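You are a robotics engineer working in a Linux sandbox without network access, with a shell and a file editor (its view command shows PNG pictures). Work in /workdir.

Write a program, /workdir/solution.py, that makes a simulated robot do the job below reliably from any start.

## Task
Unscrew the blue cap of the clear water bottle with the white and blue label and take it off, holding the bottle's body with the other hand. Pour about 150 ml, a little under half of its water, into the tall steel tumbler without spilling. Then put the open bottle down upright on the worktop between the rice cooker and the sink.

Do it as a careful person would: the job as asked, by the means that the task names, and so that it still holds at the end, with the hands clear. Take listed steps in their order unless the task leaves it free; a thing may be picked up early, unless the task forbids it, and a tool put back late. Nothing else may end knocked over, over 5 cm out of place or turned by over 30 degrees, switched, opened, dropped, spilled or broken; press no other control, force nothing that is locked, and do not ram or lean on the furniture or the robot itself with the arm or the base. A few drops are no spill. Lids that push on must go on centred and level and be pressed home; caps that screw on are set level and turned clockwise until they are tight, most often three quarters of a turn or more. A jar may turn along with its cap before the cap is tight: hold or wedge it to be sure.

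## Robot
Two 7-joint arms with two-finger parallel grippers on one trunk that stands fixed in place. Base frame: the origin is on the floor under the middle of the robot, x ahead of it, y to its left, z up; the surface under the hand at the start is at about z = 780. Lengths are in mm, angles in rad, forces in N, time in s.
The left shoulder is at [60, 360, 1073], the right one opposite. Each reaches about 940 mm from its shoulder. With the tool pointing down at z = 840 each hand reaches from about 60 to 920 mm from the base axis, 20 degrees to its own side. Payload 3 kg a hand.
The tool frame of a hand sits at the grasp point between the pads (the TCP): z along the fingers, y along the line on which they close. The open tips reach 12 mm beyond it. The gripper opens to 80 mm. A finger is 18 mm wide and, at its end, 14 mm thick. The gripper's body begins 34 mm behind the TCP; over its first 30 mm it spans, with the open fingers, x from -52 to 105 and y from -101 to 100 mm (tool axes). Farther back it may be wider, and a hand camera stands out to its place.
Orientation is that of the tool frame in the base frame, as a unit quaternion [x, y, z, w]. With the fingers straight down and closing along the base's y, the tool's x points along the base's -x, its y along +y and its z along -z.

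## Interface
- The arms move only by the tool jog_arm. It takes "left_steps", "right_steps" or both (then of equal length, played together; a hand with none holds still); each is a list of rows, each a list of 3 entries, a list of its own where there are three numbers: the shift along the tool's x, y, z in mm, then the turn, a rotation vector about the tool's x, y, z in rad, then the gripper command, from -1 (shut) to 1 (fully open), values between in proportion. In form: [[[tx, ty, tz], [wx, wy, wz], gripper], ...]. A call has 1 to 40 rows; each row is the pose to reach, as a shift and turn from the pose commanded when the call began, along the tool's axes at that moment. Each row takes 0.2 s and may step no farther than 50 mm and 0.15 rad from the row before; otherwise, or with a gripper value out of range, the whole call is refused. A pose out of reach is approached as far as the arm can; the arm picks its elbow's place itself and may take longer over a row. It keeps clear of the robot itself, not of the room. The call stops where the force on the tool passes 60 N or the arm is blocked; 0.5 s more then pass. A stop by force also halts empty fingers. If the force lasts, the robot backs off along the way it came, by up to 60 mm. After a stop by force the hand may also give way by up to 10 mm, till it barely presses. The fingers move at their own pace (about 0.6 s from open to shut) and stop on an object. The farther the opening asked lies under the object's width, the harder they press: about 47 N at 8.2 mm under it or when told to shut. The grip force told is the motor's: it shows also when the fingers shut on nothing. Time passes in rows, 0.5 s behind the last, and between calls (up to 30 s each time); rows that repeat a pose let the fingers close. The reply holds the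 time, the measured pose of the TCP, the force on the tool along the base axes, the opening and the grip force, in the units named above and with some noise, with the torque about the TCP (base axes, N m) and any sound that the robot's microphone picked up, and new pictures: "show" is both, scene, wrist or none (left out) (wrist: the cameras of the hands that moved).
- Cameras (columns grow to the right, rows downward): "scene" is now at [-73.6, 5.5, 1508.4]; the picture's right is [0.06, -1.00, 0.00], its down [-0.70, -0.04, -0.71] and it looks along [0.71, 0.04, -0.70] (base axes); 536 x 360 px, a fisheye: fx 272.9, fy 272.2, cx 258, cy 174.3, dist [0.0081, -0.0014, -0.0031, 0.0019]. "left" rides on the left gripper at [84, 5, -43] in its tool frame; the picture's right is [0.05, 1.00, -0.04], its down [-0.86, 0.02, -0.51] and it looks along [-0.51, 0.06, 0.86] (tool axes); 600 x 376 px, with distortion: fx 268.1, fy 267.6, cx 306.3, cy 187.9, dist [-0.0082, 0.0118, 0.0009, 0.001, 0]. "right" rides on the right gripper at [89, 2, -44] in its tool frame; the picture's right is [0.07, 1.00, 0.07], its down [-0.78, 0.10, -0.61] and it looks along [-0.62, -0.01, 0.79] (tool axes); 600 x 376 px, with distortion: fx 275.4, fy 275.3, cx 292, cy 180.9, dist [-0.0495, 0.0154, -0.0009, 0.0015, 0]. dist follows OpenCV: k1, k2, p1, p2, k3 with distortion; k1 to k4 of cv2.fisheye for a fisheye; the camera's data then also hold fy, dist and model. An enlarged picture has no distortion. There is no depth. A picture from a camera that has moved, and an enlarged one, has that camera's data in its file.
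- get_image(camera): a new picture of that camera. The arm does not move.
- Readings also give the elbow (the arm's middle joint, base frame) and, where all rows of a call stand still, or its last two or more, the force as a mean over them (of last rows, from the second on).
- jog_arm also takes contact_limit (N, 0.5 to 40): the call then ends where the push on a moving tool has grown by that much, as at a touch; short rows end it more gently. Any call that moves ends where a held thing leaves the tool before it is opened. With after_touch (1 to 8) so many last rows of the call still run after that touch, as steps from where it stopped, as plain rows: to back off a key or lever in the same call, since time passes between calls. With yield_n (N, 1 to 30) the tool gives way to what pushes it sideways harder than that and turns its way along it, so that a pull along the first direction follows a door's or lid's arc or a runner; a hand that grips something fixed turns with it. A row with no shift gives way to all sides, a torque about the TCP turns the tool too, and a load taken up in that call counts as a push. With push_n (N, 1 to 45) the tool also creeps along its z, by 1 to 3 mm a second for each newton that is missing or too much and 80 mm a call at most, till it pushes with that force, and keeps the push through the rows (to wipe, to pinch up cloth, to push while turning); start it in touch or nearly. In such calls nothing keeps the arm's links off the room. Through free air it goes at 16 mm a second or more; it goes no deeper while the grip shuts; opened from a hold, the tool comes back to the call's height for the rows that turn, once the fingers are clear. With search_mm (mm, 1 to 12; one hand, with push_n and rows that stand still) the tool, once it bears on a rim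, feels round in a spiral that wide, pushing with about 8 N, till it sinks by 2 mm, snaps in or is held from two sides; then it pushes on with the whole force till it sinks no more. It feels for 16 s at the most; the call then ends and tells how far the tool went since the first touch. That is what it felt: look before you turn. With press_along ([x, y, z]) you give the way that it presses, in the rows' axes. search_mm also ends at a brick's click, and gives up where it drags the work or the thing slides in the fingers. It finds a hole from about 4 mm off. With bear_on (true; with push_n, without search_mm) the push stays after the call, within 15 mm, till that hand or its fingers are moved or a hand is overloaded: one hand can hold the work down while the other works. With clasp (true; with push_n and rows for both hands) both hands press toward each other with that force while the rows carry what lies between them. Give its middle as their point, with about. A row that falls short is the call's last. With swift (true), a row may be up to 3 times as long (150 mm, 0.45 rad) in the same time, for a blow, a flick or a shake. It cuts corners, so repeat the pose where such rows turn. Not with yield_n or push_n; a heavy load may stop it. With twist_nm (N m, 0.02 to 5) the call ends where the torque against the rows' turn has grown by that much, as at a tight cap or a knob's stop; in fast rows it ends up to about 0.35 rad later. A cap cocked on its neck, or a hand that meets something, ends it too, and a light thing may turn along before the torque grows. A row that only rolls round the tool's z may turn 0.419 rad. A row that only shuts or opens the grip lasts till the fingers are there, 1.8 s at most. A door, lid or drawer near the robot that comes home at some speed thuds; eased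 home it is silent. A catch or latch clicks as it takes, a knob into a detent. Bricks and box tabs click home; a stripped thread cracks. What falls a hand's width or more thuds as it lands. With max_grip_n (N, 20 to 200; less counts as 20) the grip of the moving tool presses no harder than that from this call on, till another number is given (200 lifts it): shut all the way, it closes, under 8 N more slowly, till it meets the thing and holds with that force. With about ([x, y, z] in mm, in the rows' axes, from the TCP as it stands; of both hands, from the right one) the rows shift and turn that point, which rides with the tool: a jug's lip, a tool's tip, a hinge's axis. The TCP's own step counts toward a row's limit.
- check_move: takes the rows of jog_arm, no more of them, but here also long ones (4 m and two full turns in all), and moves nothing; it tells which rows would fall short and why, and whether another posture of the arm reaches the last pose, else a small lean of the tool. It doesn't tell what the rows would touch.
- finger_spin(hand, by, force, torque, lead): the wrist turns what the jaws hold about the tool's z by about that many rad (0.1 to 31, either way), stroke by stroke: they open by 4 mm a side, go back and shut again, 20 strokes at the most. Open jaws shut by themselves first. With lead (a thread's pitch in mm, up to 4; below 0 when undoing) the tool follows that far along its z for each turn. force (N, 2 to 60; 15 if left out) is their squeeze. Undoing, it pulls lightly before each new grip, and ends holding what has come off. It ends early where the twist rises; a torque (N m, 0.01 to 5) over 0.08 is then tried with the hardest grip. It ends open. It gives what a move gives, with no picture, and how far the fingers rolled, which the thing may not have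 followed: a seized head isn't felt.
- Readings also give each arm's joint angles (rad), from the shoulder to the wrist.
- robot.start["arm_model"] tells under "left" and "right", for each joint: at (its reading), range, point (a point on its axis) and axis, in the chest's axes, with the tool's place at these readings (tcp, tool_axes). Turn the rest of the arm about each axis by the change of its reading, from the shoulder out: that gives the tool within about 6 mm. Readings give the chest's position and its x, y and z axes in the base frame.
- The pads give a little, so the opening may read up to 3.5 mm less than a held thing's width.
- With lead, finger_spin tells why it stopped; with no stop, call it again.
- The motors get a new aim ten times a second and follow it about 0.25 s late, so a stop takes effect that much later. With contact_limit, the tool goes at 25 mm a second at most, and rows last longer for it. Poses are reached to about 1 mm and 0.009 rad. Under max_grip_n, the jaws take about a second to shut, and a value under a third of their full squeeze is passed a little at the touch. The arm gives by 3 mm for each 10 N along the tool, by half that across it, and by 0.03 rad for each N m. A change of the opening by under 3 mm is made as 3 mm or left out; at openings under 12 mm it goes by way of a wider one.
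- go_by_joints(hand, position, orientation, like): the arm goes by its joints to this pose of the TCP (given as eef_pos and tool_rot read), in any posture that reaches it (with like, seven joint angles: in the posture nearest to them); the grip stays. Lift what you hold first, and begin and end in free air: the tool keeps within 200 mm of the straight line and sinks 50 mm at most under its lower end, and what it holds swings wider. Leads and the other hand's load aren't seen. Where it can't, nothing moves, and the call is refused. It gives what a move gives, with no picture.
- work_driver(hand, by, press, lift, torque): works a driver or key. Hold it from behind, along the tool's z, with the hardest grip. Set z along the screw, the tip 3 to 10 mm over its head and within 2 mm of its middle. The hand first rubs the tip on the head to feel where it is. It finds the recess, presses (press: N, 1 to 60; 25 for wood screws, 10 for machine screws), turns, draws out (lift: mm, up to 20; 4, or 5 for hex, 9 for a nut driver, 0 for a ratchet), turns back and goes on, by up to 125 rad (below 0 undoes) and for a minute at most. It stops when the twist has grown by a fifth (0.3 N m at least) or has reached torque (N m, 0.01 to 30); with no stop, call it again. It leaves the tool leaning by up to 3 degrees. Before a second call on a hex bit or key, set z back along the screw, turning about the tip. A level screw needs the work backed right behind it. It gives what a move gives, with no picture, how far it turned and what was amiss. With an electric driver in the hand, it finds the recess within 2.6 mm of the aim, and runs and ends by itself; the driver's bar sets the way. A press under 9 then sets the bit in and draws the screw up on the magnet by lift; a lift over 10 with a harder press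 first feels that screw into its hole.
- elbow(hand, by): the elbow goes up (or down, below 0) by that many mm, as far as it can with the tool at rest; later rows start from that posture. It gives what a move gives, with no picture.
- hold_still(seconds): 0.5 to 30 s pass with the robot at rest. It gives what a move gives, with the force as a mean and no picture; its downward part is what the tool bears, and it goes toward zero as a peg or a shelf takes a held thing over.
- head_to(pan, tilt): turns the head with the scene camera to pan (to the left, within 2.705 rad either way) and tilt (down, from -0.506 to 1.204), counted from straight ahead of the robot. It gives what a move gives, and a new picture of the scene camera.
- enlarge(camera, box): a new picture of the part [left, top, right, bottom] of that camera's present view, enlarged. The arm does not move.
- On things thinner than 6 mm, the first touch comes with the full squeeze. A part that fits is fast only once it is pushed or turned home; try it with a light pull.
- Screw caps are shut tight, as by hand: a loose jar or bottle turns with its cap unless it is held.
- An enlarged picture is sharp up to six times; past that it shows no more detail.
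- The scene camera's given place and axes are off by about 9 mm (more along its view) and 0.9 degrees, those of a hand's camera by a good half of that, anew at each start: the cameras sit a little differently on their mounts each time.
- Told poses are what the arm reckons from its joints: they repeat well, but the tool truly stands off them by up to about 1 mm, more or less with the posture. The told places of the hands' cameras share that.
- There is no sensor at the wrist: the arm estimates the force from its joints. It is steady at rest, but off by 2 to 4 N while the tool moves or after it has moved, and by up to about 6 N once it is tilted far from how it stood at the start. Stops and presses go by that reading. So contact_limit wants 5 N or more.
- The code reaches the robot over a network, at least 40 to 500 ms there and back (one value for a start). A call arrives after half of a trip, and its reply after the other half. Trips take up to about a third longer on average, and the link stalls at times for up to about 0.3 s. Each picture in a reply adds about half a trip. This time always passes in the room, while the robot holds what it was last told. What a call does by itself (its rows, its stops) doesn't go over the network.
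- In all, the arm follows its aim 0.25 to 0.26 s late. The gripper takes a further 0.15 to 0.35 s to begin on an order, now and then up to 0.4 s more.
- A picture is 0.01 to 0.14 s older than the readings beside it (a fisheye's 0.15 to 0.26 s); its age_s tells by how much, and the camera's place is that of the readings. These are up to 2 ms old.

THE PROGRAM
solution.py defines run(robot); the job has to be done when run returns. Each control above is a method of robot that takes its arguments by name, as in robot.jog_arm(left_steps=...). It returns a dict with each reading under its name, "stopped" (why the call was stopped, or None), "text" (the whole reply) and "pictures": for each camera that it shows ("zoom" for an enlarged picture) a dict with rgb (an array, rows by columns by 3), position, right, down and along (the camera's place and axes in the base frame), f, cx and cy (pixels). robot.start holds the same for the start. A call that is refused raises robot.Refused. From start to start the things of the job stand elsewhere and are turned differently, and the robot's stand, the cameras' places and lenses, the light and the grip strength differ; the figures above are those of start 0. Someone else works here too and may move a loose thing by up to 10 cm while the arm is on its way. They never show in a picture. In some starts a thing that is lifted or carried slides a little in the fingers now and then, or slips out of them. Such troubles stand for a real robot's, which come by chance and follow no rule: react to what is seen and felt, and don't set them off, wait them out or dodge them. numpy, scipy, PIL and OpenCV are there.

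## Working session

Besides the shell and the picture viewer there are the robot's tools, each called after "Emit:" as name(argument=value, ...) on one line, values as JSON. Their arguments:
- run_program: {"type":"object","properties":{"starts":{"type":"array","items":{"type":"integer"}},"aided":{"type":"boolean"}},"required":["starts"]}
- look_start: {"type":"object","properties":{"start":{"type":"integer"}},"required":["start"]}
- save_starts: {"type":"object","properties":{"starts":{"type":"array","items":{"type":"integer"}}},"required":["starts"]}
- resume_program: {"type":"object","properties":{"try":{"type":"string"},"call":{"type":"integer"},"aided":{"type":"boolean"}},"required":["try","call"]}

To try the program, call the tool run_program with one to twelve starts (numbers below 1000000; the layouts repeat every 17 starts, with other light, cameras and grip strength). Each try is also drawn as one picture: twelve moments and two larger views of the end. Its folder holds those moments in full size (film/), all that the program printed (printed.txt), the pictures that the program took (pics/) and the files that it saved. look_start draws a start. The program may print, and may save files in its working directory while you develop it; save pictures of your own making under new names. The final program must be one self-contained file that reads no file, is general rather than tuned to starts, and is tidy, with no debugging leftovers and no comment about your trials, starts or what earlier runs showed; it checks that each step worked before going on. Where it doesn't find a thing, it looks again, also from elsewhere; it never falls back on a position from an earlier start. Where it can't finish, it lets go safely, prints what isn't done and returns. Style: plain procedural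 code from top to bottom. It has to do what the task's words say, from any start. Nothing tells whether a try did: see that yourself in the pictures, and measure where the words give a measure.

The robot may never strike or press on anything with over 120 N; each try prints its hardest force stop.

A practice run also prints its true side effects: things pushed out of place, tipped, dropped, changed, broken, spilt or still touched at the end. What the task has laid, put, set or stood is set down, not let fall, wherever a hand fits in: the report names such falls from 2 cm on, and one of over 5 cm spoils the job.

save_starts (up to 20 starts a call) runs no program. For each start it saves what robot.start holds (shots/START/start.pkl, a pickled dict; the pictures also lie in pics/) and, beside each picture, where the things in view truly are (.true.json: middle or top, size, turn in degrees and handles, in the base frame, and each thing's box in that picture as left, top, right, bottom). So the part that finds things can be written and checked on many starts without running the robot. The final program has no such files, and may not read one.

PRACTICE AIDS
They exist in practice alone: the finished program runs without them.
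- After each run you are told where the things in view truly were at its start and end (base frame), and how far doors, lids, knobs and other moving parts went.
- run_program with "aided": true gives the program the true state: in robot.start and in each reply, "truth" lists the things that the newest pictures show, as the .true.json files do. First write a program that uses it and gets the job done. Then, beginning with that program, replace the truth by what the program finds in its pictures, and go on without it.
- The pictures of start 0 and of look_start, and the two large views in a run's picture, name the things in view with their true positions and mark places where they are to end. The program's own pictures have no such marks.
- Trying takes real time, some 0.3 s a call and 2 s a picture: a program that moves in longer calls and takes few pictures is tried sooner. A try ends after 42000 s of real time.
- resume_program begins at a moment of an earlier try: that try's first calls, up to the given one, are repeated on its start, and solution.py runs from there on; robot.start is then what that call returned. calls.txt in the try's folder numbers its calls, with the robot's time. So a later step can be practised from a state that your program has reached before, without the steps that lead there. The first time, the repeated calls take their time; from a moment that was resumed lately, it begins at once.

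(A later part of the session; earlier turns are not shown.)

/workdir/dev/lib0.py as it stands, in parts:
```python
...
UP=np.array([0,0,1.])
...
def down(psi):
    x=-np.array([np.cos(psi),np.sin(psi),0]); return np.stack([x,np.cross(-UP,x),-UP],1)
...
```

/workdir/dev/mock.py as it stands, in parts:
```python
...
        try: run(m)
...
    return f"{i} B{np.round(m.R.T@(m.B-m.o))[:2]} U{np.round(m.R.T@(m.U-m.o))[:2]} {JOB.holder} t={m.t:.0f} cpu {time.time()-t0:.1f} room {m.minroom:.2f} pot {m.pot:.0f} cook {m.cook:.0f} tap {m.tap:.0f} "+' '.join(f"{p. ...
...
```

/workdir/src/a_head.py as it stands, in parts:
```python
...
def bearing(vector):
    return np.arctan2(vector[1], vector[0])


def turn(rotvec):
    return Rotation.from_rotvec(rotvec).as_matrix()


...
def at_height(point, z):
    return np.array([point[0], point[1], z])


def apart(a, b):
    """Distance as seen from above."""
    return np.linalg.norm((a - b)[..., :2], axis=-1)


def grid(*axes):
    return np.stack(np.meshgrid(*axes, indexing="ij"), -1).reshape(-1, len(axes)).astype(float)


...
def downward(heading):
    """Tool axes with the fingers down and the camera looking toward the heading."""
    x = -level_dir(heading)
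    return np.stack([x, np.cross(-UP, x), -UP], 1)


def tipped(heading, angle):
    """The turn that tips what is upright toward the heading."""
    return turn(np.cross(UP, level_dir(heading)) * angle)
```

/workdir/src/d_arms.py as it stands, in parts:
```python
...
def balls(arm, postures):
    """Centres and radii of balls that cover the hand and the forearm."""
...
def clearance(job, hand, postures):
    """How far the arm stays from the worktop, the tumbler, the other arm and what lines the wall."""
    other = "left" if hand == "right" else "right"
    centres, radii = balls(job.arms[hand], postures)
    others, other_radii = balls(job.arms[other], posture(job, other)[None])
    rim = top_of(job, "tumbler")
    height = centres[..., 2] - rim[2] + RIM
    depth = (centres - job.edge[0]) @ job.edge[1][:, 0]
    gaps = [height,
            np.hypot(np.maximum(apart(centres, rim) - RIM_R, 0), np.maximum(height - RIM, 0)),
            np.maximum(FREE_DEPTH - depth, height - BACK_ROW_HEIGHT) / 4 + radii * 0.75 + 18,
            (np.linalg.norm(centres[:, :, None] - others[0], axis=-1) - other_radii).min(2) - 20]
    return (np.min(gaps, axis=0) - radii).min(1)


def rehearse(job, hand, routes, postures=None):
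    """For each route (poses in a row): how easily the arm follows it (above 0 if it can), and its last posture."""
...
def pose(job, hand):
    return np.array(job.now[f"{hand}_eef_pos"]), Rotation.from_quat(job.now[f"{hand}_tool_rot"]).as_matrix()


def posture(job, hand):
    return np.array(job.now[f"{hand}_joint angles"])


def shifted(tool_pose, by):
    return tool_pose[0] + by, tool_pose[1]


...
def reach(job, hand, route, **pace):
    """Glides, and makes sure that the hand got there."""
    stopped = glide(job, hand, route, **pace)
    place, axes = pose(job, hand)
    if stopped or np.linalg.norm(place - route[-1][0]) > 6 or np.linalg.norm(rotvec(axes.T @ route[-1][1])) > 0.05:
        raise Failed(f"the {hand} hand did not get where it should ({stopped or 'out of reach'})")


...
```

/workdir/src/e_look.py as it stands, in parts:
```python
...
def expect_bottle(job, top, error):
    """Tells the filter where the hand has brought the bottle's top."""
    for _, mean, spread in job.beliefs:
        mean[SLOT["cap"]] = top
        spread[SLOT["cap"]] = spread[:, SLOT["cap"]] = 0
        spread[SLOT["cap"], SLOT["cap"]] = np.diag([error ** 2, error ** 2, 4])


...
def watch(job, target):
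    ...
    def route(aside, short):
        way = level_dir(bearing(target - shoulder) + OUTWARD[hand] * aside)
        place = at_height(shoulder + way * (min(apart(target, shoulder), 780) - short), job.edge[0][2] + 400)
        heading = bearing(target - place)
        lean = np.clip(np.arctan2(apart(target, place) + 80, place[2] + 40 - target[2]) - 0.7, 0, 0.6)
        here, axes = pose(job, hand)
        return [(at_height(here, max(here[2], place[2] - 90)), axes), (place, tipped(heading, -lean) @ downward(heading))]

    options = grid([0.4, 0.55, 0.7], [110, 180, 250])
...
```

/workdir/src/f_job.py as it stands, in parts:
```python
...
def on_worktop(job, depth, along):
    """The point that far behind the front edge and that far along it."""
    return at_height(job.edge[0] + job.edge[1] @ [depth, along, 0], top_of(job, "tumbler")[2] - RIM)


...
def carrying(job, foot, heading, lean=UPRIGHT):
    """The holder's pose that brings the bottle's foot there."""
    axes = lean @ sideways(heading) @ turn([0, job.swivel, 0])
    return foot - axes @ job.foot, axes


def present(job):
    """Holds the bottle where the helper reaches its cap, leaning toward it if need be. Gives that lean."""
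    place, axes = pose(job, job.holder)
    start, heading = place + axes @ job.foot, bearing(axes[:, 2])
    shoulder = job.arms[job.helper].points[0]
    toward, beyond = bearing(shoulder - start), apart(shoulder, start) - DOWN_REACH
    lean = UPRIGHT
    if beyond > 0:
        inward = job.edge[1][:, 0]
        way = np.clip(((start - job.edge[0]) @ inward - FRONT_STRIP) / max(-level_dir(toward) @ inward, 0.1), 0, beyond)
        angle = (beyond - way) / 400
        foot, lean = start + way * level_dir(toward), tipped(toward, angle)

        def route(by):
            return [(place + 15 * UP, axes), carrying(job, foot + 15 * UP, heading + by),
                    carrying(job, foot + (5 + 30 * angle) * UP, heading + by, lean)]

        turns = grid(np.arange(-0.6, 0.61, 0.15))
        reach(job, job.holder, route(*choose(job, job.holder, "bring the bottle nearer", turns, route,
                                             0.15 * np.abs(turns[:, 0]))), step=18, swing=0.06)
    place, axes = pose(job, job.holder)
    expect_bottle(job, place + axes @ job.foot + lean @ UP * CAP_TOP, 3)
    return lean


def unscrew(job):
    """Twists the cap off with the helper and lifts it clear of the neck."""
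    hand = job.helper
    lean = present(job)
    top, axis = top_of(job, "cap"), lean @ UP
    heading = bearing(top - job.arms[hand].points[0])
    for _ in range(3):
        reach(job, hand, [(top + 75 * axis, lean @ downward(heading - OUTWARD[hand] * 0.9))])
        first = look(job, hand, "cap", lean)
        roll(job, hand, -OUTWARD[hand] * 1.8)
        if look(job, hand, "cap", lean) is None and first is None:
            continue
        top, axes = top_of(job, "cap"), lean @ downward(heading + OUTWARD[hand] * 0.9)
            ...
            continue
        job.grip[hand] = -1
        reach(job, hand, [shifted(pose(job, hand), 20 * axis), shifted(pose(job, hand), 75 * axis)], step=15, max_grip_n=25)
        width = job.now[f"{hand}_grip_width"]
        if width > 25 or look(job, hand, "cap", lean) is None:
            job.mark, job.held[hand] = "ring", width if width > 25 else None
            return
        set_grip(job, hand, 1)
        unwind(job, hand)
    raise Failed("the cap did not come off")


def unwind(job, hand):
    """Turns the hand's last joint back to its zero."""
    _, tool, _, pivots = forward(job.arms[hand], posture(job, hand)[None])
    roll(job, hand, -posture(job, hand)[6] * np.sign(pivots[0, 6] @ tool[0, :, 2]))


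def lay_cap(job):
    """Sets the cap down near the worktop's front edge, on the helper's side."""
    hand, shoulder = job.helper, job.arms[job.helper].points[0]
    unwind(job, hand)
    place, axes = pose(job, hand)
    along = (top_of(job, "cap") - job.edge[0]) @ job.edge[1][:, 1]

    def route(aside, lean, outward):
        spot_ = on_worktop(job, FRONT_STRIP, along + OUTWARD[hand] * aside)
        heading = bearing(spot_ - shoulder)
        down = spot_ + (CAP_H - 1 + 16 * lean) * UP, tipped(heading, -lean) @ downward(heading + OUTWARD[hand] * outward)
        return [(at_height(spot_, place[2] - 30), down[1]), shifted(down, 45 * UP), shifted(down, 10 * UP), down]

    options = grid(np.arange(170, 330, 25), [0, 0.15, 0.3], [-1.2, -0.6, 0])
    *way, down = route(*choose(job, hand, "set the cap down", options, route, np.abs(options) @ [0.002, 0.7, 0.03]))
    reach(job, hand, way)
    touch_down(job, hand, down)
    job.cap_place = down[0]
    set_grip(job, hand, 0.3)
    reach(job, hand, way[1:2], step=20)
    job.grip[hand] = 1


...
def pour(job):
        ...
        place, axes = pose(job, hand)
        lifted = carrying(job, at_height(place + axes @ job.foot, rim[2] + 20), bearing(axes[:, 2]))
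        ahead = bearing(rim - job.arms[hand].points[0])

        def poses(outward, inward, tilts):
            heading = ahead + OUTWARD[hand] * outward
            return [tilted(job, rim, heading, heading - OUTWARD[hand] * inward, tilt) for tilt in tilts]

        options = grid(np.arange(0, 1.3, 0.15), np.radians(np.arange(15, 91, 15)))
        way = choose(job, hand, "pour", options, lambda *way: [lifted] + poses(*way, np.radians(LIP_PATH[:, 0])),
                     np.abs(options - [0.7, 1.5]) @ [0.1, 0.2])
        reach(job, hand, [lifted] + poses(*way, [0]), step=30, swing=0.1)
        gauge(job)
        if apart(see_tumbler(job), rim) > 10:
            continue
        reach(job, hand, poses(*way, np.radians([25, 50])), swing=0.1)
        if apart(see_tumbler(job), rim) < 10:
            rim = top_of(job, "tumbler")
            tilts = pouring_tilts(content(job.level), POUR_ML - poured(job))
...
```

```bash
HAND_BALLS = np.array([(0, -75, -68, 42), (0, 0, -68, 42), (0, 75, -68, 42), (88, 0, -48, 28),
                       (0, 0, -140, 50), (0, 0, -230, 50)])
ELBOW_INWARD = (0.9, -0.4, 1.5, -1.9, 1.0, -0.4)
STRAIGHT_ELBOW = 0.45
DOWN_REACH = 765.0
FRONT_STRIP, FREE_DEPTH, BACK_ROW_HEIGHT = 60.0, 370.0, 130.0
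SINK_HALF, COOKER_HALF = 260.0, 70.0
BOTTLE_GRIP_N = 40

POUR_ML, POUR_SLACK = 150.0, 20.0
''')
open('/workdir/src/a_head.py','w').write(s)
E
cat > dev/devtail.py <<'E'


np.set_printoptions(precision=2, suppress=True, linewidth=220)
TRUTH = {}
def report(job, camera, thing, guess, top):
    name = "steel tumbler" if thing == "tumbler" else "water bottle"
    t = TRUTH.get(name)
    ref = np.zeros(3) if t is None else np.array(t["centre"]) + UP * (95 if thing == "tumbler" else 108)
    if thing == "cap" and "water bottle cap" in TRUTH: ref = np.array(TRUTH["water bottle cap"]["centre"]) + 8 * UP
    sd = np.sqrt(np.diag(job.beliefs[0][2]))[SLOT[thing]]
    if camera.startswith(" "): print("         -> err", (top - ref).round(1), "sd", sd.round(1))
    else: print("   look", camera, thing, "guess", (guess - ref).round(0), "fit", None if top is None else (top - ref).round(1))

class Spy:
    def __init__(self, robot):
        self.robot, self.start, self.Refused, self.n = robot, robot.start, robot.Refused, 0
        self.note(robot.start)
    def note(self, r):
        for t in r.get("truth", []):
            old = TRUTH.get(t["name"])
            TRUTH[t["name"]] = t
            if "centre" in t and (old is None or np.abs(np.array(old["centre"]) - t["centre"]).max() > 0.5 or old.get("tilt") != t.get("tilt")):
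                print("      TRUTH", t["name"], t["centre"], "tilt", t.get("tilt"), "yaw", t.get("yaw"))
    def __getattr__(self, name):
        def f(**a):
            import time
            self.n += 1; t0 = time.time()
            r = getattr(self.robot, name)(**a)
            if name not in ("get_image", "enlarge"):
                h = a.get("hand") or ("right" if "right_steps" in a else "left")
                extra = [l for l in r["text"].split("\n") if not l.startswith(("left_", "right_", "chest", "head pan", "time", "truth", "left joints", "right joints", "taken"))]
                print("#%d %s %s rows %d t=%s real %.0f" % (self.n, name, h, len(a.get(h + "_steps", [])), r.get("time"), time.time() - t0), r.get(h + "_eef_pos"), "q", np.array(r.get(h + "_joint angles")), "F", r.get(h + "_contact_force"), "w", r.get(h + "_grip_width"), r.get(h + "_gripper_force"), extra or "")
            self.note(r)
            return r
        return f
_run = run
def run(robot):
    _run(Spy(robot))
E
cat > dev/build.py <<'E'
import sys,re
mode=sys.argv[1]
s=''.join(open(f'/workdir/src/{n}.py').read() for n in 'a_head b_vision c_water d_arms e_look f_job'.split())
if mode=='final': s=''.join(l for l in s.splitlines(True) if not l.rstrip().endswith('# DEV'))
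else: s+=open('/workdir/dev/devtail.py').read()+f'\nDRY = {mode=="dry"}\n'
open('/workdir/solution.py','w').write(s)
print(len(s.splitlines()),'lines')
E
cat > dev/mock.py <<'E'
import sys,os,time,io,contextlib,collections; sys.path.insert(0,'/workdir/dev')
from common import load,wframe
exec(''.join(open(f'/workdir/src/{n}.py').read() for n in 'a_head b_vision c_water d_arms e_look f_job'.split()))
np.set_printoptions(precision=2,suppress=True,linewidth=220)
DRY=False
class Mock:
    class Refused(Exception): pass
    def __init__(s,i,dB=(0,0),dU=(0,0),late=False):
        s.start,t=load(i); s.o,s.R=wframe(t)
        s.B=np.array(t['water bottle']['centre'])+UP*108; s.U=np.array(t['steel tumbler']['centre'])+UP*95
        s.dB,s.dU=s.R@[*dB,0],s.R@[*dU,0]
        s.arms={h:arm_of(s.start,h) for h in OUTWARD}; s.q={h:np.array([s.start[h+'_joint angles']]) for h in OUTWARD}
        s.w={h:80. for h in OUTWARD}; s.t=0; s.minroom=9; s.pot=999; s.cook=999; s.tap=999
    def reply(s,stopped=None,text=''):
        r={'stopped':stopped,'text':text,'time':s.t}
        for h in OUTWARD:
            p,R,_,_=forward(s.arms[h],s.q[h]); r[h+'_eef_pos']=p[0]; r[h+'_tool_rot']=Rotation.from_matrix(R[0]).as_quat(); r[h+'_joint angles']=s.q[h][0]; r[h+'_grip_width']=s.w[h]
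        return r
    def jog_arm(s,contact_limit=None,max_grip_n=None,**k):
        (key,rows),=k.items(); h=key.split('_')[0]; p,R,_,_=forward(s.arms[h],s.q[h]); p,R=p[0],R[0]
        assert len(rows)<=40; last=(np.zeros(3),np.eye(3)); s.t+=.8
        for d,w,g in rows:
            assert np.linalg.norm(d-last[0])<=50; dw=rotvec(last[1].T@turn(w)); assert np.linalg.norm(dw)<=(.15 if np.linalg.norm(dw[:2])>1e-6 else .419); last=(np.array(d),turn(w))
            if contact_limit and (R@d)[2]<-11: return s.reply('touch')
            s.q[h],room=follow(s.arms[h],s.q[h],(p+R@d)[None],(R@turn(w))[None],6); s.t+=.2; s.minroom=min(s.minroom,room[0])
            c,r=balls(s.arms[h],s.q[h]); c=(c[0]-s.o)@s.R
            cyl=lambda x,y,rad,top:(np.hypot(np.maximum(apart(c,np.array([x,y,0]))-rad,0),np.maximum(c[:,2]-top,0))-r).min()
            s.pot=min(s.pot,cyl(290,150,125,115)); s.cook=min(s.cook,cyl(30,560,160,300)); s.tap=min(s.tap,cyl(250,-640,100,340))
        s.w[h]=max(40*(g+1),60.6 if abs(R[2,2])<.5 or s.w[h]==60.6 else 32)
        return s.reply()
    def go_by_joints(s,hand,position,orientation,like):
        s.B=s.B+s.dB; s.U=s.U+s.dU; s.dB=s.dU=0
        s.q[hand],_=follow(s.arms[hand],np.array([like]),np.array([position]),Rotation.from_quat(orientation).as_matrix()[None],10); s.t+=3.2; return s.reply()
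    def finger_spin(s,hand,**k):
        s.q[hand][0,6]=-3.4 if hand=='right' else 1.8; s.w[hand]=32; s.t+=24; return s.reply('come off','come off')
def look(job,camera,thing,lean=None):
    m=job.robot; mean=job.beliefs[0][1]
    if thing=='tumbler': mean[SLOT[thing]]=m.U
    elif job.full is None: mean[SLOT[thing]]=m.B
    m.t+=.6
    return top_of(job,thing)
def picture(job,camera): return job
def front_edge(job,foot):
    m=job.robot; w=m.R.T@(foot-m.o); m.y0=w[1]; return m.o+m.R@[-190,w[1],0],m.R
def sink_middle(job,e): return -652-job.robot.y0
def cooker_middle(job,e,k): return 480-job.robot.y0
def water_line(job,foot):
    return (foot+UP*128,None,None) if not getattr(job,'did',0) else (foot+UP*119,119,75)
_pt=pouring_tilts
def pouring_tilts(a,b): JOB.did=1; return _pt(a,b)
_begin=begin
def begin(r):
    global JOB; JOB=_begin(r); return JOB
def one(i,dB=(0,0),dU=(0,0),verbose=False):
    m=Mock(i,dB,dU); t0=time.time(); err=''
    out=io.StringIO()
    with contextlib.redirect_stdout(sys.stdout if verbose else out):
        try: run(m)
        except Failed as e: err='FAILED '+str(e)
    if 'Not done' in out.getvalue(): err='FAILED '+out.getvalue().splitlines()[-1]
    return f"{i} B{np.round(m.R.T@(m.B-m.o))[:2]} U{np.round(m.R.T@(m.U-m.o))[:2]} {JOB.holder} t={m.t:.0f} cpu {time.time()-t0:.1f} room {m.minroom:.2f} pot {m.pot:.0f} cook {m.cook:.0f} tap {m.tap:.0f} "+' '.join(f"{p.split()[0]}:{e:.2f}{np.round(o,2).tolist() if p[:2] in ('sw','se','po','st') else ''}" for p,e,o in JOB.log)+' '+err
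if __name__=='__main__':
    if len(sys.argv)==1:
        for i in range(17): print(one(i),flush=True)
    else:
        rng=np.random.default_rng(int(sys.argv[1]))
        for k in range(int(sys.argv[2])):
            i=k%17; m=Mock(i)
            while True:
                d=level_dir(rng.uniform(0,7))[:2]*rng.uniform(60,100); which=rng.integers(2); dB,dU=(d,0*d) if which else (0*d,d)
                b=m.R.T@(m.B-m.o)+[*dB,0]; u=m.R.T@(m.U-m.o)+[*dU,0]
                if b[0]>-155 and (b[1]>-360 or b[0]<-110) and apart(b,u)>110 and apart(u,np.array([290,150,0]))>180: break
            print(one(i,dB,dU),flush=True)
E
python3 dev/mock.py
```

```text
0 B[  -3. -277.] U[ 123. -178.] right t=113 cpu 0.6 room 0.27 pot 206 cook 189 tap 229 watch:0.50 swing:0.50[0.75, 0.5] grip:0.50 bring:0.50 set:0.50[245.0, 0.0, -1.2] watch:0.50 pour:0.50[0.75, 1.05] stand:0.50[150.0, 0.0, 0.6] 
1 B[ -46. -310.] U[ 255. -116.] left t=71 cpu 0.2 room 0.25 pot 421 cook 524 tap 253 watch:0.50 swing:0.50[1.05, 0.5] grip:0.50 bring:0.02 set:-1.69[170.0, 0.15, 0.0] FAILED the right arm has no way to set the cap down
2 B[ -23. -284.] U[ 91. -65.] right t=114 cpu 0.6 room 0.27 pot 241 cook 316 tap 199 watch:0.50 swing:0.50[0.75, 0.5] grip:0.50 bring:0.50 set:0.47[245.0, 0.15, 0.0] watch:0.38 pour:0.50[0.75, 1.05] stand:0.46[150.0, 0.0, 0.6] 
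3 B[ -41. -321.] U[  92. -167.] left t=111 cpu 0.5 room 0.25 pot 261 cook 335 tap 159 watch:0.50 swing:0.50[0.75, 0.5] grip:0.50 set:0.50[245.0, 0.0, -1.2] watch:0.50 pour:0.50[0.75, 1.05] stand:0.50[150.0, 0.0, 0.6] 
4 B[ -47. -315.] U[ 142. -224.] left t=110 cpu 0.5 room 0.25 pot 259 cook 349 tap 123 watch:0.50 swing:0.50[0.75, 0.5] grip:0.50 set:0.49[270.0, 0.0, -0.6] watch:0.50 pour:0.50[0.75, 1.05] stand:0.50[150.0, 0.0, 0.6] 
5 B[ -29. -270.] U[ 183. -113.] left t=111 cpu 0.5 room 0.25 pot 211 cook 346 tap 102 watch:0.50 swing:0.50[0.75, 0.5] grip:0.50 set:0.50[295.0, 0.0, 0.0] watch:0.50 pour:0.50[0.75, 1.05] stand:0.50[150.0, 0.0, 0.6] 
6 B[ -48. -291.] U[ 225. -130.] left t=111 cpu 0.5 room 0.25 pot 203 cook 344 tap 146 watch:0.50 swing:0.50[0.75, 0.5] grip:0.50 set:0.50[270.0, 0.0, -0.6] watch:0.50 pour:0.50[0.75, 1.05] stand:0.50[150.0, 0.0, 0.6] 
7 B[ -10. -290.] U[209. -91.] left t=111 cpu 0.5 room 0.25 pot 184 cook 340 tap 116 watch:0.50 swing:0.50[0.75, 0.5] grip:0.50 set:0.50[270.0, 0.0, -1.2] watch:0.50 pour:0.50[0.75, 1.05] stand:0.50[150.0, 0.0, 0.6] 
8 B[ -28. -301.] U[  98. -126.] left t=111 cpu 0.5 room 0.25 pot 261 cook 338 tap 141 watch:0.50 swing:0.50[0.75, 0.5] grip:0.50 set:0.50[270.0, 0.0, -0.6] watch:0.50 pour:0.50[0.75, 1.05] stand:0.50[150.0, 0.0, 0.6] 
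9 B[ -25. -298.] U[ 227. -216.] left t=111 cpu 0.5 room 0.25 pot 257 cook 352 tap 110 watch:0.50 swing:0.50[0.75, 0.5] grip:0.50 set:0.50[295.0, 0.0, 0.0] watch:0.50 pour:0.50[0.75, 1.05] stand:0.50[150.0, 0.0, 0.6] 
10 B[ -55. -282.] U[ 60. -87.] left t=111 cpu 0.5 room 0.25 pot 261 cook 336 tap 139 watch:0.50 swing:0.50[0.75, 0.5] grip:0.50 set:0.50[270.0, 0.0, -0.6] watch:0.50 pour:0.50[0.75, 1.05] stand:0.50[150.0, 0.0, 0.6] 
11 B[ -69. -277.] U[263. -63.] left t=111 cpu 0.5 room 0.25 pot 147 cook 316 tap 125 watch:0.50 swing:0.50[0.75, 0.5] grip:0.50 set:0.50[270.0, 0.0, -0.6] watch:0.50 pour:0.50[0.75, 1.05] stand:0.50[190.0, 0.0, 0.6] 
12 B[ -30. -302.] U[131. -45.] left t=112 cpu 0.5 room 0.24 pot 196 cook 317 tap 140 watch:0.50 swing:0.50[0.75, 0.5] grip:0.50 set:0.50[270.0, 0.0, -0.6] watch:0.50 pour:0.50[0.75, 1.05] stand:0.50[190.0, 0.0, 0.6] 
13 B[ -48. -308.] U[ 157. -162.] left t=110 cpu 0.5 room 0.25 pot 255 cook 343 tap 115 watch:0.50 swing:0.50[0.75, 0.5] grip:0.50 set:0.50[270.0, 0.0, -0.6] watch:0.50 pour:0.50[0.75, 1.05] stand:0.50[150.0, 0.0, 0.6] 
14 B[ -86. -284.] U[ 129. -166.] left t=110 cpu 0.5 room 0.25 pot 226 cook 325 tap 123 watch:0.50 swing:0.50[0.75, 0.5] grip:0.50 set:0.50[245.0, 0.0, -1.2] watch:0.50 pour:0.50[0.75, 1.05] stand:0.50[190.0, 0.0, 0.6] 
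15 B[  14. -287.] U[132. -62.] left t=111 cpu 0.5 room 0.25 pot 205 cook 334 tap 107 watch:0.50 swing:0.50[0.75, 0.5] grip:0.50 set:0.50[270.0, 0.0, -1.2] watch:0.50 pour:0.50[0.75, 1.05] stand:0.50[150.0, 0.0, 0.6] 
16 B[ -37. -300.] U[235. -69.] left t=111 cpu 0.5 room 0.25 pot 158 cook 307 tap 118 watch:0.50 swing:0.50[0.75, 0.5] grip:0.50 set:0.50[270.0, 0.0, -0.6] watch:0.50 pour:0.50[0.75, 1.05] stand:0.50[150.0, 0.0, 0.6] 
```

```bash
cd /workdir; python3 - <<'E'
s=open('src/f_job.py').read()
old=s[s.index("def present(job):"):s.index("def unscrew(job):")]
new='''def present(job):
    """If need be, brings the bottle within the helper's reach, even leaning it that way. Gives its lean."""
    hand, shoulder = job.holder, job.arms[job.helper].points[0]
    place, axes = pose(job, hand)
    start, heading = place + axes @ job.foot, bearing(axes[:, 2])
    along = (start - job.edge[0]) @ job.edge[1][:, 1]

    def stance(part, aside, _):
        foot = start + part * (on_worktop(job, FRONT_STRIP, along - OUTWARD[hand] * aside) - start)
        return foot, max(apart(shoulder, foot) - DOWN_REACH, 0) / 400

    def route(*option):
        foot, angle = stance(*option)
        return [(place + 15 * UP, axes), carrying(job, foot + 15 * UP, heading + option[2]),
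                carrying(job, foot + (5 + 30 * angle) * UP, heading + option[2], tipped(bearing(shoulder - foot), angle))]

    if apart(shoulder, start) > DOWN_REACH:
        options = grid([0.25, 0.5, 0.75, 1], [0, 70, 140], np.arange(-0.6, 0.61, 0.2))
        costs = np.abs(options) @ [0.05, 0.0005, 0.15] + [3 * stance(*option)[1] for option in options]
        reach(job, hand, route(*choose(job, hand, "bring the bottle nearer", options, route, costs)), step=18, swing=0.06)
    place, axes = pose(job, hand)
    axis = axes @ [np.cos(job.swivel), 0, np.sin(job.swivel)]
    expect_bottle(job, place + axes @ job.foot + CAP_TOP * axis, 3)
    return turn(np.cross(UP, axis))


'''
s=s.replace(old,new)
s=s.replace('''def unscrew(job):
    """Twists the cap off with the helper and lifts it clear of the neck."""
    hand = job.helper
    lean = present(job)
''','''def open_bottle(job):
    """Has the cap taken off, and ends with the bottle upright over its old place."""
    home = pose(job, job.holder)
    unscrew(job, present(job))
    if apart(pose(job, job.holder)[0], home[0]) > 30:
        reach(job, job.holder, [shifted(pose(job, job.holder), 10 * UP), shifted(home, 10 * UP)], step=18, swing=0.06)


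def unscrew(job, lean):
    """Twists the cap off with the helper and lifts it clear of the neck."""
    hand = job.helper
''')
s=s.replace("    unscrew(job)\n","    open_bottle(job)\n")
open('src/f_job.py','w').write(s)
E
cat > /tmp/t.py <<'E'
import sys; sys.path.insert(0,'/workdir/dev')
import mock as M, numpy as np
c=M.choose
def choose(job,hand,purpose,options,route_of,costs):
    if purpose=='pour':
        e,q=M.rehearse(job,hand,[route_of(*o) for o in options]); print(e.reshape(-1,6)); print(q.reshape(-1,6,7)[:,5])
    return c(job,hand,purpose,options,route_of,costs)
M.choose=choose
for i in (1,8,16): print(M.one(i))
E
python3 /tmp/t.py
```

```text
1 B[ -46. -310.] U[ 255. -116.] left t=81 cpu 0.3 room 0.21 pot 421 cook 524 tap 215 watch:0.50 swing:0.50[1.05, 0.5] grip:0.50 bring:0.29 set:0.09[295.0, 0.3, 0.0] watch:-1.08 FAILED the right arm has no way to watch
8 B[ -28. -301.] U[  98. -126.] left t=111 cpu 0.6 room 0.25 pot 261 cook 338 tap 141 watch:0.50 swing:0.50[0.75, 0.5] grip:0.50 set:0.50[270.0, 0.0, -0.6] watch:0.50 pour:0.50[0.75, 1.05] stand:0.50[150.0, 0.0, 0.6] 
16 B[ -37. -300.] U[235. -69.] left t=111 cpu 0.6 room 0.25 pot 158 cook 307 tap 118 watch:0.50 swing:0.50[0.75, 0.5] grip:0.50 set:0.50[270.0, 0.0, -0.6] watch:0.50 pour:0.50[0.75, 1.05] stand:0.50[150.0, 0.0, 0.6] 
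```

```bash
cd /workdir; sed -i 's/print(M.one(i))/print(M.one(i,verbose=True))/' /tmp/t.py; sed -i "s/if purpose=='pour':/if purpose=='watch': print('Q',M.posture(job,hand),M.pose(job,hand)[0]); print(*M.rehearse(job,hand,[route_of(*o)[:1] for o in options[:1]]))\n    if purpose=='pour':/" /tmp/t.py; python3 /tmp/t.py | grep -v gauge
```

```text
Q [ 0.68  0.08  0.08  1.55 -0.01  1.52  0.76] [ 483.42   39.72 1236.42]
[0.5] [[ 0.68  0.08  0.08  1.55 -0.01  1.52  0.76]]
   choose watch [  0.4 110. ] ease 0.50 best 0.50
   swing_in [1.05 0.5 ] 0.5 0.5 [ 0.56  0.59 -0.33  2.37 -1.55  1.39 -0.21]
   choose grip the bottle [0.] ease 0.50 best 0.50
   held [0.  0.  2.5] [-80.    0.    2.5] level 128.0 ml 355
   choose bring the bottle nearer [  1.  140.    0.6] ease 0.29 best 0.29
   choose set the cap down [295.    0.3   0. ] ease 0.09 best 0.09
Q [ 0.86  1.28 -0.62  0.84  0.73  0.88 -0.24] [776.12  92.53 838.8 ]
[-1.08] [[ 0.73  1.12 -0.65  0.45  0.61  1.35 -0.1 ]]
   choose watch [  0.4 110. ] ease -1.08 best -1.08
1 B[ -46. -310.] U[ 255. -116.] left t=81 cpu 0.3 room 0.21 pot 421 cook 524 tap 215 watch:0.50 swing:0.50[1.05, 0.5] grip:0.50 bring:0.29 set:0.09[295.0, 0.3, 0.0] watch:-1.08 FAILED the right arm has no way to watch
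Q [ 0.33  0.61  0.26  1.15 -0.15  1.4  -0.93] [ 696.94  -11.12 1094.17]
[0.5] [[ 0.33  0.61  0.26  1.15 -0.15  1.4  -0.93]]
   choose watch [  0.4 110. ] ease 0.50 best 0.50
   swing_in [0.75 0.5 ] 0.5 0.5 [ 1.03  0.95 -0.4   1.64 -1.9   1.04 -0.41]
   choose grip the bottle [0.] ease 0.50 best 0.50
   held [-0.   0.   2.5] [-80.    0.    2.5] level 128.0 ml 355
   choose set the cap down [270.    0.   -0.6] ease 0.50 best 0.50
Q [ 0.68  0.54 -0.53  2.1   0.46  0.62 -0.91] [ 632.13 -278.45  832.  ]
[0.5] [[ 0.87  0.11 -0.75  1.94  0.08  1.13 -0.66]]
   choose watch [  0.4 110. ] ease 0.50 best 0.50
[[-10.69  -6.17  -6.91  -7.35  -6.68  -6.6 ]
 [-11.79  -7.59  -3.58  -4.31  -4.62  -4.64]
 [  0.23   0.09  -4.9   -1.32  -1.88  -2.05]
 [  0.5    0.4    0.28   0.17   0.1    0.07]
 [  0.5    0.5    0.5    0.46   0.38   0.19]
 [  0.5    0.5    0.5    0.5    0.38   0.19]
 [  0.5    0.5    0.5    0.5    0.38   0.19]
 [  0.5    0.5    0.5    0.5    0.38   0.19]
 [  0.5    0.5    0.5    0.5    0.38   0.19]]
[[ 1.08  1.73 -1.53  1.7  -2.86  0.85  0.01]
 [ 1.14  1.56 -1.42  1.75 -2.86  0.7  -0.2 ]
 [ 1.02  0.98 -1.08  1.82 -2.84  0.67 -0.94]
 [ 1.03  0.86 -1.03  1.88 -2.58  0.63 -1.24]
 [ 1.03  0.75 -0.96  1.94 -2.31  0.68 -1.55]
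 [ 1.    0.65 -0.84  1.99 -2.07  0.81 -1.81]
 [ 0.97  0.61 -0.73  2.01 -1.85  0.95 -1.99]
 [ 0.95  0.6  -0.64  1.98 -1.65  1.09 -2.12]
 [ 0.94  0.63 -0.56  1.91 -1.47  1.24 -2.21]]
   choose pour [0.75 1.05] ease 0.50 best 0.50
   tilts [71.7 73.7 75.7 77.2 78.5 79.  79.5 80.  80.5 81.  81.5 82.  82.5 83.  83.5 84.  84.5 85.  85.5 86.  86.5 87.  87.5 88.  88.5 89.  89.5 90.  90.  90.  90.  90.  86.8 83.6 80.4 77.2 74.  70.8 67.7]
   choose stand the bottle down [150.    0.    0.6] ease 0.50 best 0.50
standing True poured 149.88337080662674
8 B[ -28. -301.] U[  98. -126.] left t=111 cpu 0.6 room 0.25 pot 261 cook 338 tap 141 watch:0.50 swing:0.50[0.75, 0.5] grip:0.50 set:0.50[270.0, 0.0, -0.6] watch:0.50 pour:0.50[0.75, 1.05] stand:0.50[150.0, 0.0, 0.6] 
Q [ 0.19  0.38  0.27  1.5  -0.1   1.28 -0.94] [ 674.53  -92.97 1097.33]
[0.5] [[ 0.19  0.38  0.27  1.5  -0.1   1.28 -0.94]]
   choose watch [  0.4 110. ] ease 0.50 best 0.50
   swing_in [0.75 0.5 ] 0.5 0.5 [ 1.1   1.   -0.39  1.53 -1.88  1.01 -0.46]
   choose grip the bottle [0.] ease 0.50 best 0.50
   held [-0.   0.   2.5] [-80.    0.    2.5] level 128.0 ml 355
   choose set the cap down [270.    0.   -0.6] ease 0.50 best 0.50
Q [ 0.55  0.41 -0.5   2.28  0.39  0.53 -0.87] [ 590.17 -351.57  836.  ]
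[0.5] [[ 0.72 -0.08 -0.69  2.1  -0.06  1.1  -0.56]]
   choose watch [  0.4 110. ] ease 0.50 best 0.50
[[-11.22 -10.92  -8.12 -10.21 -11.09 -16.58]
 [-14.98 -11.23  -9.01  -4.83  -4.57  -4.39]
 [ -2.19  -9.8  -10.61  -5.41  -0.62  -0.25]
 [ -0.19   0.4    0.4    0.32   0.28   0.19]
 [ -4.73  -0.14   0.5    0.5    0.38   0.19]
 [ -6.53  -5.16   0.26   0.5    0.38   0.19]
 [ -6.15  -4.37  -3.     0.5    0.38   0.19]
 [ -5.49  -6.03  -6.18  -0.28   0.38   0.19]
 [ -5.94  -5.33  -6.41  -5.55   0.34   0.19]]
[[-0.21  1.73  2.01  0.6  -1.5   0.02 -3.65]
 [ 0.34  1.42 -0.85  0.46 -2.86  0.18 -0.98]
 [ 0.58  1.37 -1.11  0.82 -2.49  0.2  -1.09]
 [ 0.67  1.24 -1.03  1.06 -2.15  0.27 -1.53]
 [ 0.69  1.09 -0.85  1.24 -1.93  0.44 -1.9 ]
 [ 0.69  0.99 -0.71  1.33 -1.77  0.63 -2.13]
 [ 0.69  0.96 -0.61  1.36 -1.62  0.82 -2.29]
 [ 0.7   0.96 -0.53  1.32 -1.47  1.01 -2.41]
 [ 0.69  1.02 -0.46  1.2  -1.35  1.21 -2.51]]
   choose pour [0.75 1.05] ease 0.50 best 0.50
   tilts [71.7 73.7 75.7 77.2 78.5 79.  79.5 80.  80.5 81.  81.5 82.  82.5 83.  83.5 84.  84.5 85.  85.5 86.  86.5 87.  87.5 88.  88.5 89.  89.5 90.  90.  90.  90.  90.  86.8 83.6 80.4 77.2 74.  70.8 67.7]
   choose stand the bottle down [150.    0.    0.6] ease 0.50 best 0.50
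standing True poured 149.88337080662674
16 B[ -37. -300.] U[235. -69.] left t=111 cpu 0.6 room 0.25 pot 158 cook 307 tap 118 watch:0.50 swing:0.50[0.75, 0.5] grip:0.50 set:0.50[270.0, 0.0, -0.6] watch:0.50 pour:0.50[0.75, 1.05] stand:0.50[150.0, 0.0, 0.6] 
```

```bash
cd /workdir; cat > /tmp/t.py <<'E'
import sys; sys.path.insert(0,'/workdir/dev')
import mock as M, numpy as np
c=M.choose
def choose(job,hand,purpose,options,route_of,costs):
    m=job.robot
    if purpose.startswith(('set','bring')):
        e,q=M.rehearse(job,hand,[route_of(*o) for o in options]); n=9 if purpose[0]=='s' else 7; print(e.reshape(-1,n))
        print((M.clearance(job,hand,q)).reshape(-1,n).round())
        print(((M.balls(job.arms['left'],M.posture(job,'left')[None])[0][0]-m.o)@m.R).round())
        print(((M.balls(job.arms[hand],q[[e.argmax()]])[0][0]-m.o)@m.R).round(),q[e.argmax()])
    return c(job,hand,purpose,options,route_of,costs)
M.choose=choose
for i in (1,): print(M.one(i,verbose=True))
E
python3 /tmp/t.py
```

```text
   choose watch [  0.4 110. ] ease 0.50 best 0.50
   swing_in [1.05 0.5 ] 0.5 0.5 [ 0.56  0.59 -0.33  2.37 -1.55  1.39 -0.21]
   choose grip the bottle [0.] ease 0.50 best 0.50
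   held [0.  0.  2.5] [-80.    0.    2.5] level 128.0 ml 355
[[-0.94 -1.04 -1.07 -1.03 -0.91 -0.73 -0.48]
 [-0.9  -1.   -1.02 -0.97 -0.85 -0.67 -0.42]
 [-0.86 -0.95 -0.97 -0.92 -0.79 -0.61 -0.36]
 [-0.73 -0.83 -0.86 -0.82 -0.72 -0.56 -0.34]
 [-0.66 -0.74 -0.75 -0.71 -0.6  -0.44 -0.23]
 [-0.59 -0.65 -0.66 -0.6  -0.49 -0.33 -0.12]
 [-0.53 -0.61 -0.64 -0.61 -0.53 -0.39 -0.2 ]
 [-0.41 -0.47 -0.48 -0.44 -0.35 -0.22 -0.04]
 [-0.32 -0.36 -0.36 -0.31 -0.21 -0.08  0.09]
 [-0.33 -0.4  -0.43 -0.4  -0.33 -0.22 -0.06]
 [-0.17 -0.22 -0.22 -0.19 -0.11 -0.    0.14]
 [-0.05 -0.08 -0.07 -0.02  0.05  0.16  0.29]]
[[-47. -52. -54. -52. -46. -36. -24.]
 [-45. -50. -51. -49. -43. -33. -21.]
 [-43. -48. -48. -46. -40. -30. -18.]
 [-37. -41. -43. -41. -36. -28. -17.]
 [-33. -37. -38. -35. -30. -22. -11.]
 [-29. -33. -33. -30. -25. -17.  -6.]
 [-26. -31. -32. -31. -26. -19. -10.]
 [-21. -24. -24. -22. -18. -11.  -2.]
 [-16. -18. -18. -15. -11.  -4.   5.]
 [-16. -20. -21. -20. -17. -11.  -3.]
 [ -8. -11. -11.  -9.  -6.  -0.   7.]
 [ -3.  -4.  -3.  -1.   3.   8.  14.]]
[[-144. -279.   80.]
 [-108. -344.   80.]
 [ -71. -410.   80.]
 [ -90. -334.  168.]
 [-171. -379.   80.]
 [-249. -423.   80.]
 [-260. -357.  157.]
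 [-217. -434.  176.]
 [-285. -360.  283.]
 [-331. -325.  401.]
 [-377. -290.  518.]]
[[-241. -482.   70.]
 [-175. -515.   82.]
 [-109. -549.   93.]
 [-183. -500.  170.]
 [-207. -579.   74.]
 [-246. -660.   64.]
 [-315. -607.  117.]
 [-249. -645.  165.]
 [-323. -539.  229.]
 [-364. -452.  318.]
 [-405. -365.  407.]] [ 0.69  0.99 -0.25  1.58 -0.79  1.99 -0.41]
   choose bring the bottle nearer [  1.  140.    0.6] ease 0.29 best 0.29
[[-5.92 -6.79 -6.52 -0.31 -0.34 -0.56 -0.36 -0.25 -0.22]
 [-5.64 -6.32 -6.24 -0.82 -0.75 -0.3  -0.31 -0.21 -0.14]
 [-6.12 -6.71 -6.77 -0.61 -1.32 -2.97 -0.26 -0.16 -0.08]
 [-5.86 -5.93 -6.04 -3.62 -4.28 -4.48 -0.21 -0.12 -0.02]
 [-5.48 -6.3  -5.92 -3.62 -4.99 -6.29 -0.16 -0.07  0.04]
 [-6.42 -5.76 -5.61 -4.65 -2.65 -6.55 -0.11 -0.02  0.09]
 [-5.29 -5.51 -5.02 -7.02 -3.1  -5.7  -0.05 -0.01 -0.02]]
[[  14.  -69.  -65.    2.    1.   -0.   -6.   -9.  -11.]
 [ -55.  -92. -115.   23.   21.   23.   13.   11.    9.]
 [  41. -125. -108.   32.   26.   24.   22.   16.   12.]
 [ -33.  -43.  -78.   32.   26.   23.   22.   16.   12.]
 [  46.  -67.  -16.   31.   28.   25.   22.   16.   12.]
 [ -86.  -39.   44.   32.  -91.  -63.   22.   16.   12.]
 [-109. -104.  -73.    5.  -99.   25.   22.   16.   12.]]
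[[-144. -279.   90.]
 [-108. -344.   90.]
 [ -71. -410.   90.]
 [ -90. -334.  178.]
 [-171. -379.   90.]
 [-249. -423.   90.]
 [-260. -356.  166.]
 [-218. -433.  186.]
 [-287. -358.  292.]
 [-335. -321.  408.]
 [-383. -285.  524.]]
[[-165. -820.   85.]
 [-150. -747.   85.]
 [-134. -673.   85.]
 [-226. -731.   40.]
 [-171. -743.  154.]
 [-197. -737.  240.]
 [-284. -744.  189.]
 [-248. -662.  195.]
 [-389. -672.  225.]
 [-512. -640.  258.]
 [-634. -608.  292.]] [ 0.82  1.38 -0.61  0.75  0.73  0.85 -0.22]
   choose set the cap down [295.    0.3   0. ] ease 0.09 best 0.09
   choose watch [  0.4 110. ] ease -1.08 best -1.08
1 B[ -46. -310.] U[ 255. -116.] left t=81 cpu 0.3 room 0.21 pot 421 cook 524 tap 215 watch:0.50 swing:0.50[1.05, 0.5] grip:0.50 bring:0.29 set:0.09[295.0, 0.3, 0.0] watch:-1.08 FAILED the right arm has no way to watch
```

```bash
cd /workdir; python3 - <<'E'
s=open('src/f_job.py').read()
s=s.replace("return [(at_height(spot_, place[2] - 30), down[1]), shifted(down, 45 * UP), shifted(down, 10 * UP), down]","return [shifted(down, -way * down[1][:, 2]) for way in (180, 45, 10, 0)]")
s=s.replace("""    unwind(job, hand)
    place, axes = pose(job, hand)
    along = (top_of""","""    unwind(job, hand)
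    along = (top_of""")
s=s.replace("reach(job, hand, way[1:2], step=20)","reach(job, hand, way[::-1])")
s=s.replace("np.radians(np.arange(15, 91, 15))","[0.25, 0.5, 0.75, 1, 1.25]").replace("np.abs(options - [0.7, 1.5]) @ [0.1, 0.2]","np.abs(options - [0.7, 1.25]) @ [0.1, 0.5]")
s=s.replace("[0, 0.15, 0.3], [-1.2, -0.6, 0])","[0, 0.1, 0.2, 0.3], [-1.2, -0.6, 0, 0.6])")
open('src/f_job.py','w').write(s)
s=open('src/e_look.py').read()
s=s.replace("""        here, axes = pose(job, hand)
        return [(at_height(here, max(here[2], place[2] - 90)), axes), (place, tipped(heading, -lean) @ downward(heading))]
""","""        return [(place, tipped(heading, -lean) @ downward(heading))]
""")
open('src/e_look.py','w').write(s)
s=open('src/d_arms.py').read()
s=s.replace("    gaps = [height,\n","    gaps = [np.hypot(np.minimum(depth + 15, 0), np.maximum(height, 0)),\n")
open('src/d_arms.py','w').write(s)
E
python3 dev/mock.py | head -4;  python3 dev/mock.py 1 170 > /tmp/m.txt; grep FAILED /tmp/m.txt; grep -E ":0\.[01]" /tmp/m.txt | grep -v FAILED
```

```text
0 B[  -3. -277.] U[ 123. -178.] right t=116 cpu 0.6 room 0.27 pot 254 cook 189 tap 229 watch:0.50 swing:0.50[0.75, 0.5] grip:0.50 bring:0.50 set:0.45[295.0, 0.0, 0.6] watch:0.50 pour:0.42[0.75, 1.25] stand:0.50[150.0, 0.0, 0.6] 
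1 B[ -46. -310.] U[ 255. -116.] left t=73 cpu 0.2 room 0.25 pot 421 cook 524 tap 252 watch:0.50 swing:0.50[1.05, 0.5] grip:0.50 bring:0.50 set:-0.25[170.0, 0.1, 0.0] FAILED the right arm has no way to set the cap down
2 B[ -23. -284.] U[ 91. -65.] right t=115 cpu 0.6 room 0.27 pot 229 cook 304 tap 199 watch:0.50 swing:0.50[0.75, 0.5] grip:0.50 bring:0.50 set:0.40[220.0, 0.0, -1.2] watch:0.50 pour:0.42[0.75, 1.25] stand:0.46[150.0, 0.0, 0.6] 
3 B[ -41. -321.] U[  92. -167.] left t=110 cpu 0.5 room 0.25 pot 261 cook 335 tap 156 watch:0.50 swing:0.50[0.75, 0.5] grip:0.50 set:0.50[245.0, 0.0, -1.2] watch:0.50 pour:0.42[0.75, 1.25] stand:0.50[150.0, 0.0, 0.6] 
1 B[ -46. -310.] U[ 163. -100.] left t=73 cpu 0.2 room 0.25 pot 421 cook 524 tap 252 watch:0.50 swing:0.50[1.05, 0.5] grip:0.50 bring:0.50 set:-0.25[170.0, 0.1, 0.0] FAILED the right arm has no way to set the cap down
1 B[  33. -259.] U[ 255. -116.] left t=74 cpu 0.2 room 0.25 pot 351 cook 524 tap 229 watch:0.50 swing:0.50[1.05, 0.5] grip:0.48 bring:0.50 set:-1.06[220.0, 0.1, 0.6] FAILED the right arm has no way to set the cap down
1 B[ -60. -249.] U[ 255. -116.] left t=73 cpu 0.2 room 0.25 pot 421 cook 524 tap 256 watch:0.50 swing:0.50[1.05, 0.5] grip:0.48 bring:0.50 set:-0.73[245.0, 0.1, 0.0] FAILED the right arm has no way to set the cap down
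1 B[ -46. -310.] U[164. -77.] left t=73 cpu 0.2 room 0.25 pot 421 cook 524 tap 252 watch:0.50 swing:0.50[1.05, 0.5] grip:0.50 bring:0.50 set:-0.25[170.0, 0.1, 0.0] FAILED the right arm has no way to set the cap down
1 B[ -46. -310.] U[340. -67.] left t=73 cpu 0.2 room 0.25 pot 421 cook 524 tap 252 watch:0.50 swing:0.50[1.05, 0.5] grip:0.50 bring:0.50 set:-0.25[170.0, 0.1, 0.0] FAILED the right arm has no way to set the cap down
1 B[ -46. -310.] U[259. -40.] left t=73 cpu 0.2 room 0.25 pot 421 cook 524 tap 252 watch:0.50 swing:0.50[1.05, 0.5] grip:0.50 bring:0.50 set:-0.25[170.0, 0.1, 0.0] FAILED the right arm has no way to set the cap down
1 B[ -46. -310.] U[219. -27.] left t=73 cpu 0.2 room 0.25 pot 421 cook 524 tap 252 watch:0.50 swing:0.50[1.05, 0.5] grip:0.50 bring:0.50 set:-0.25[170.0, 0.1, 0.0] FAILED the right arm has no way to set the cap down
1 B[ -46. -310.] U[208. -37.] left t=73 cpu 0.2 room 0.25 pot 421 cook 524 tap 252 watch:0.50 swing:0.50[1.05, 0.5] grip:0.50 bring:0.50 set:-0.25[170.0, 0.1, 0.0] FAILED the right arm has no way to set the cap down
1 B[   1. -242.] U[ 255. -116.] left t=74 cpu 0.2 room 0.25 pot 375 cook 524 tap 249 watch:0.50 swing:0.50[1.05, 0.5] grip:0.50 bring:0.50 set:-1.28[170.0, 0.1, 0.6] FAILED the right arm has no way to set the cap downTraceback (most recent call last):
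  File "/workdir/dev/mock.py", line 64, in <module>
    for i in range(17): print(one(i),flush=True)
                        ~~~~~^^^^^^^^^^^^^^^^^^^
BrokenPipeError: [Errno 32] Broken pipe
Exception ignored on flushing sys.stdout:
BrokenPipeError: [Errno 32] Broken pipe
```

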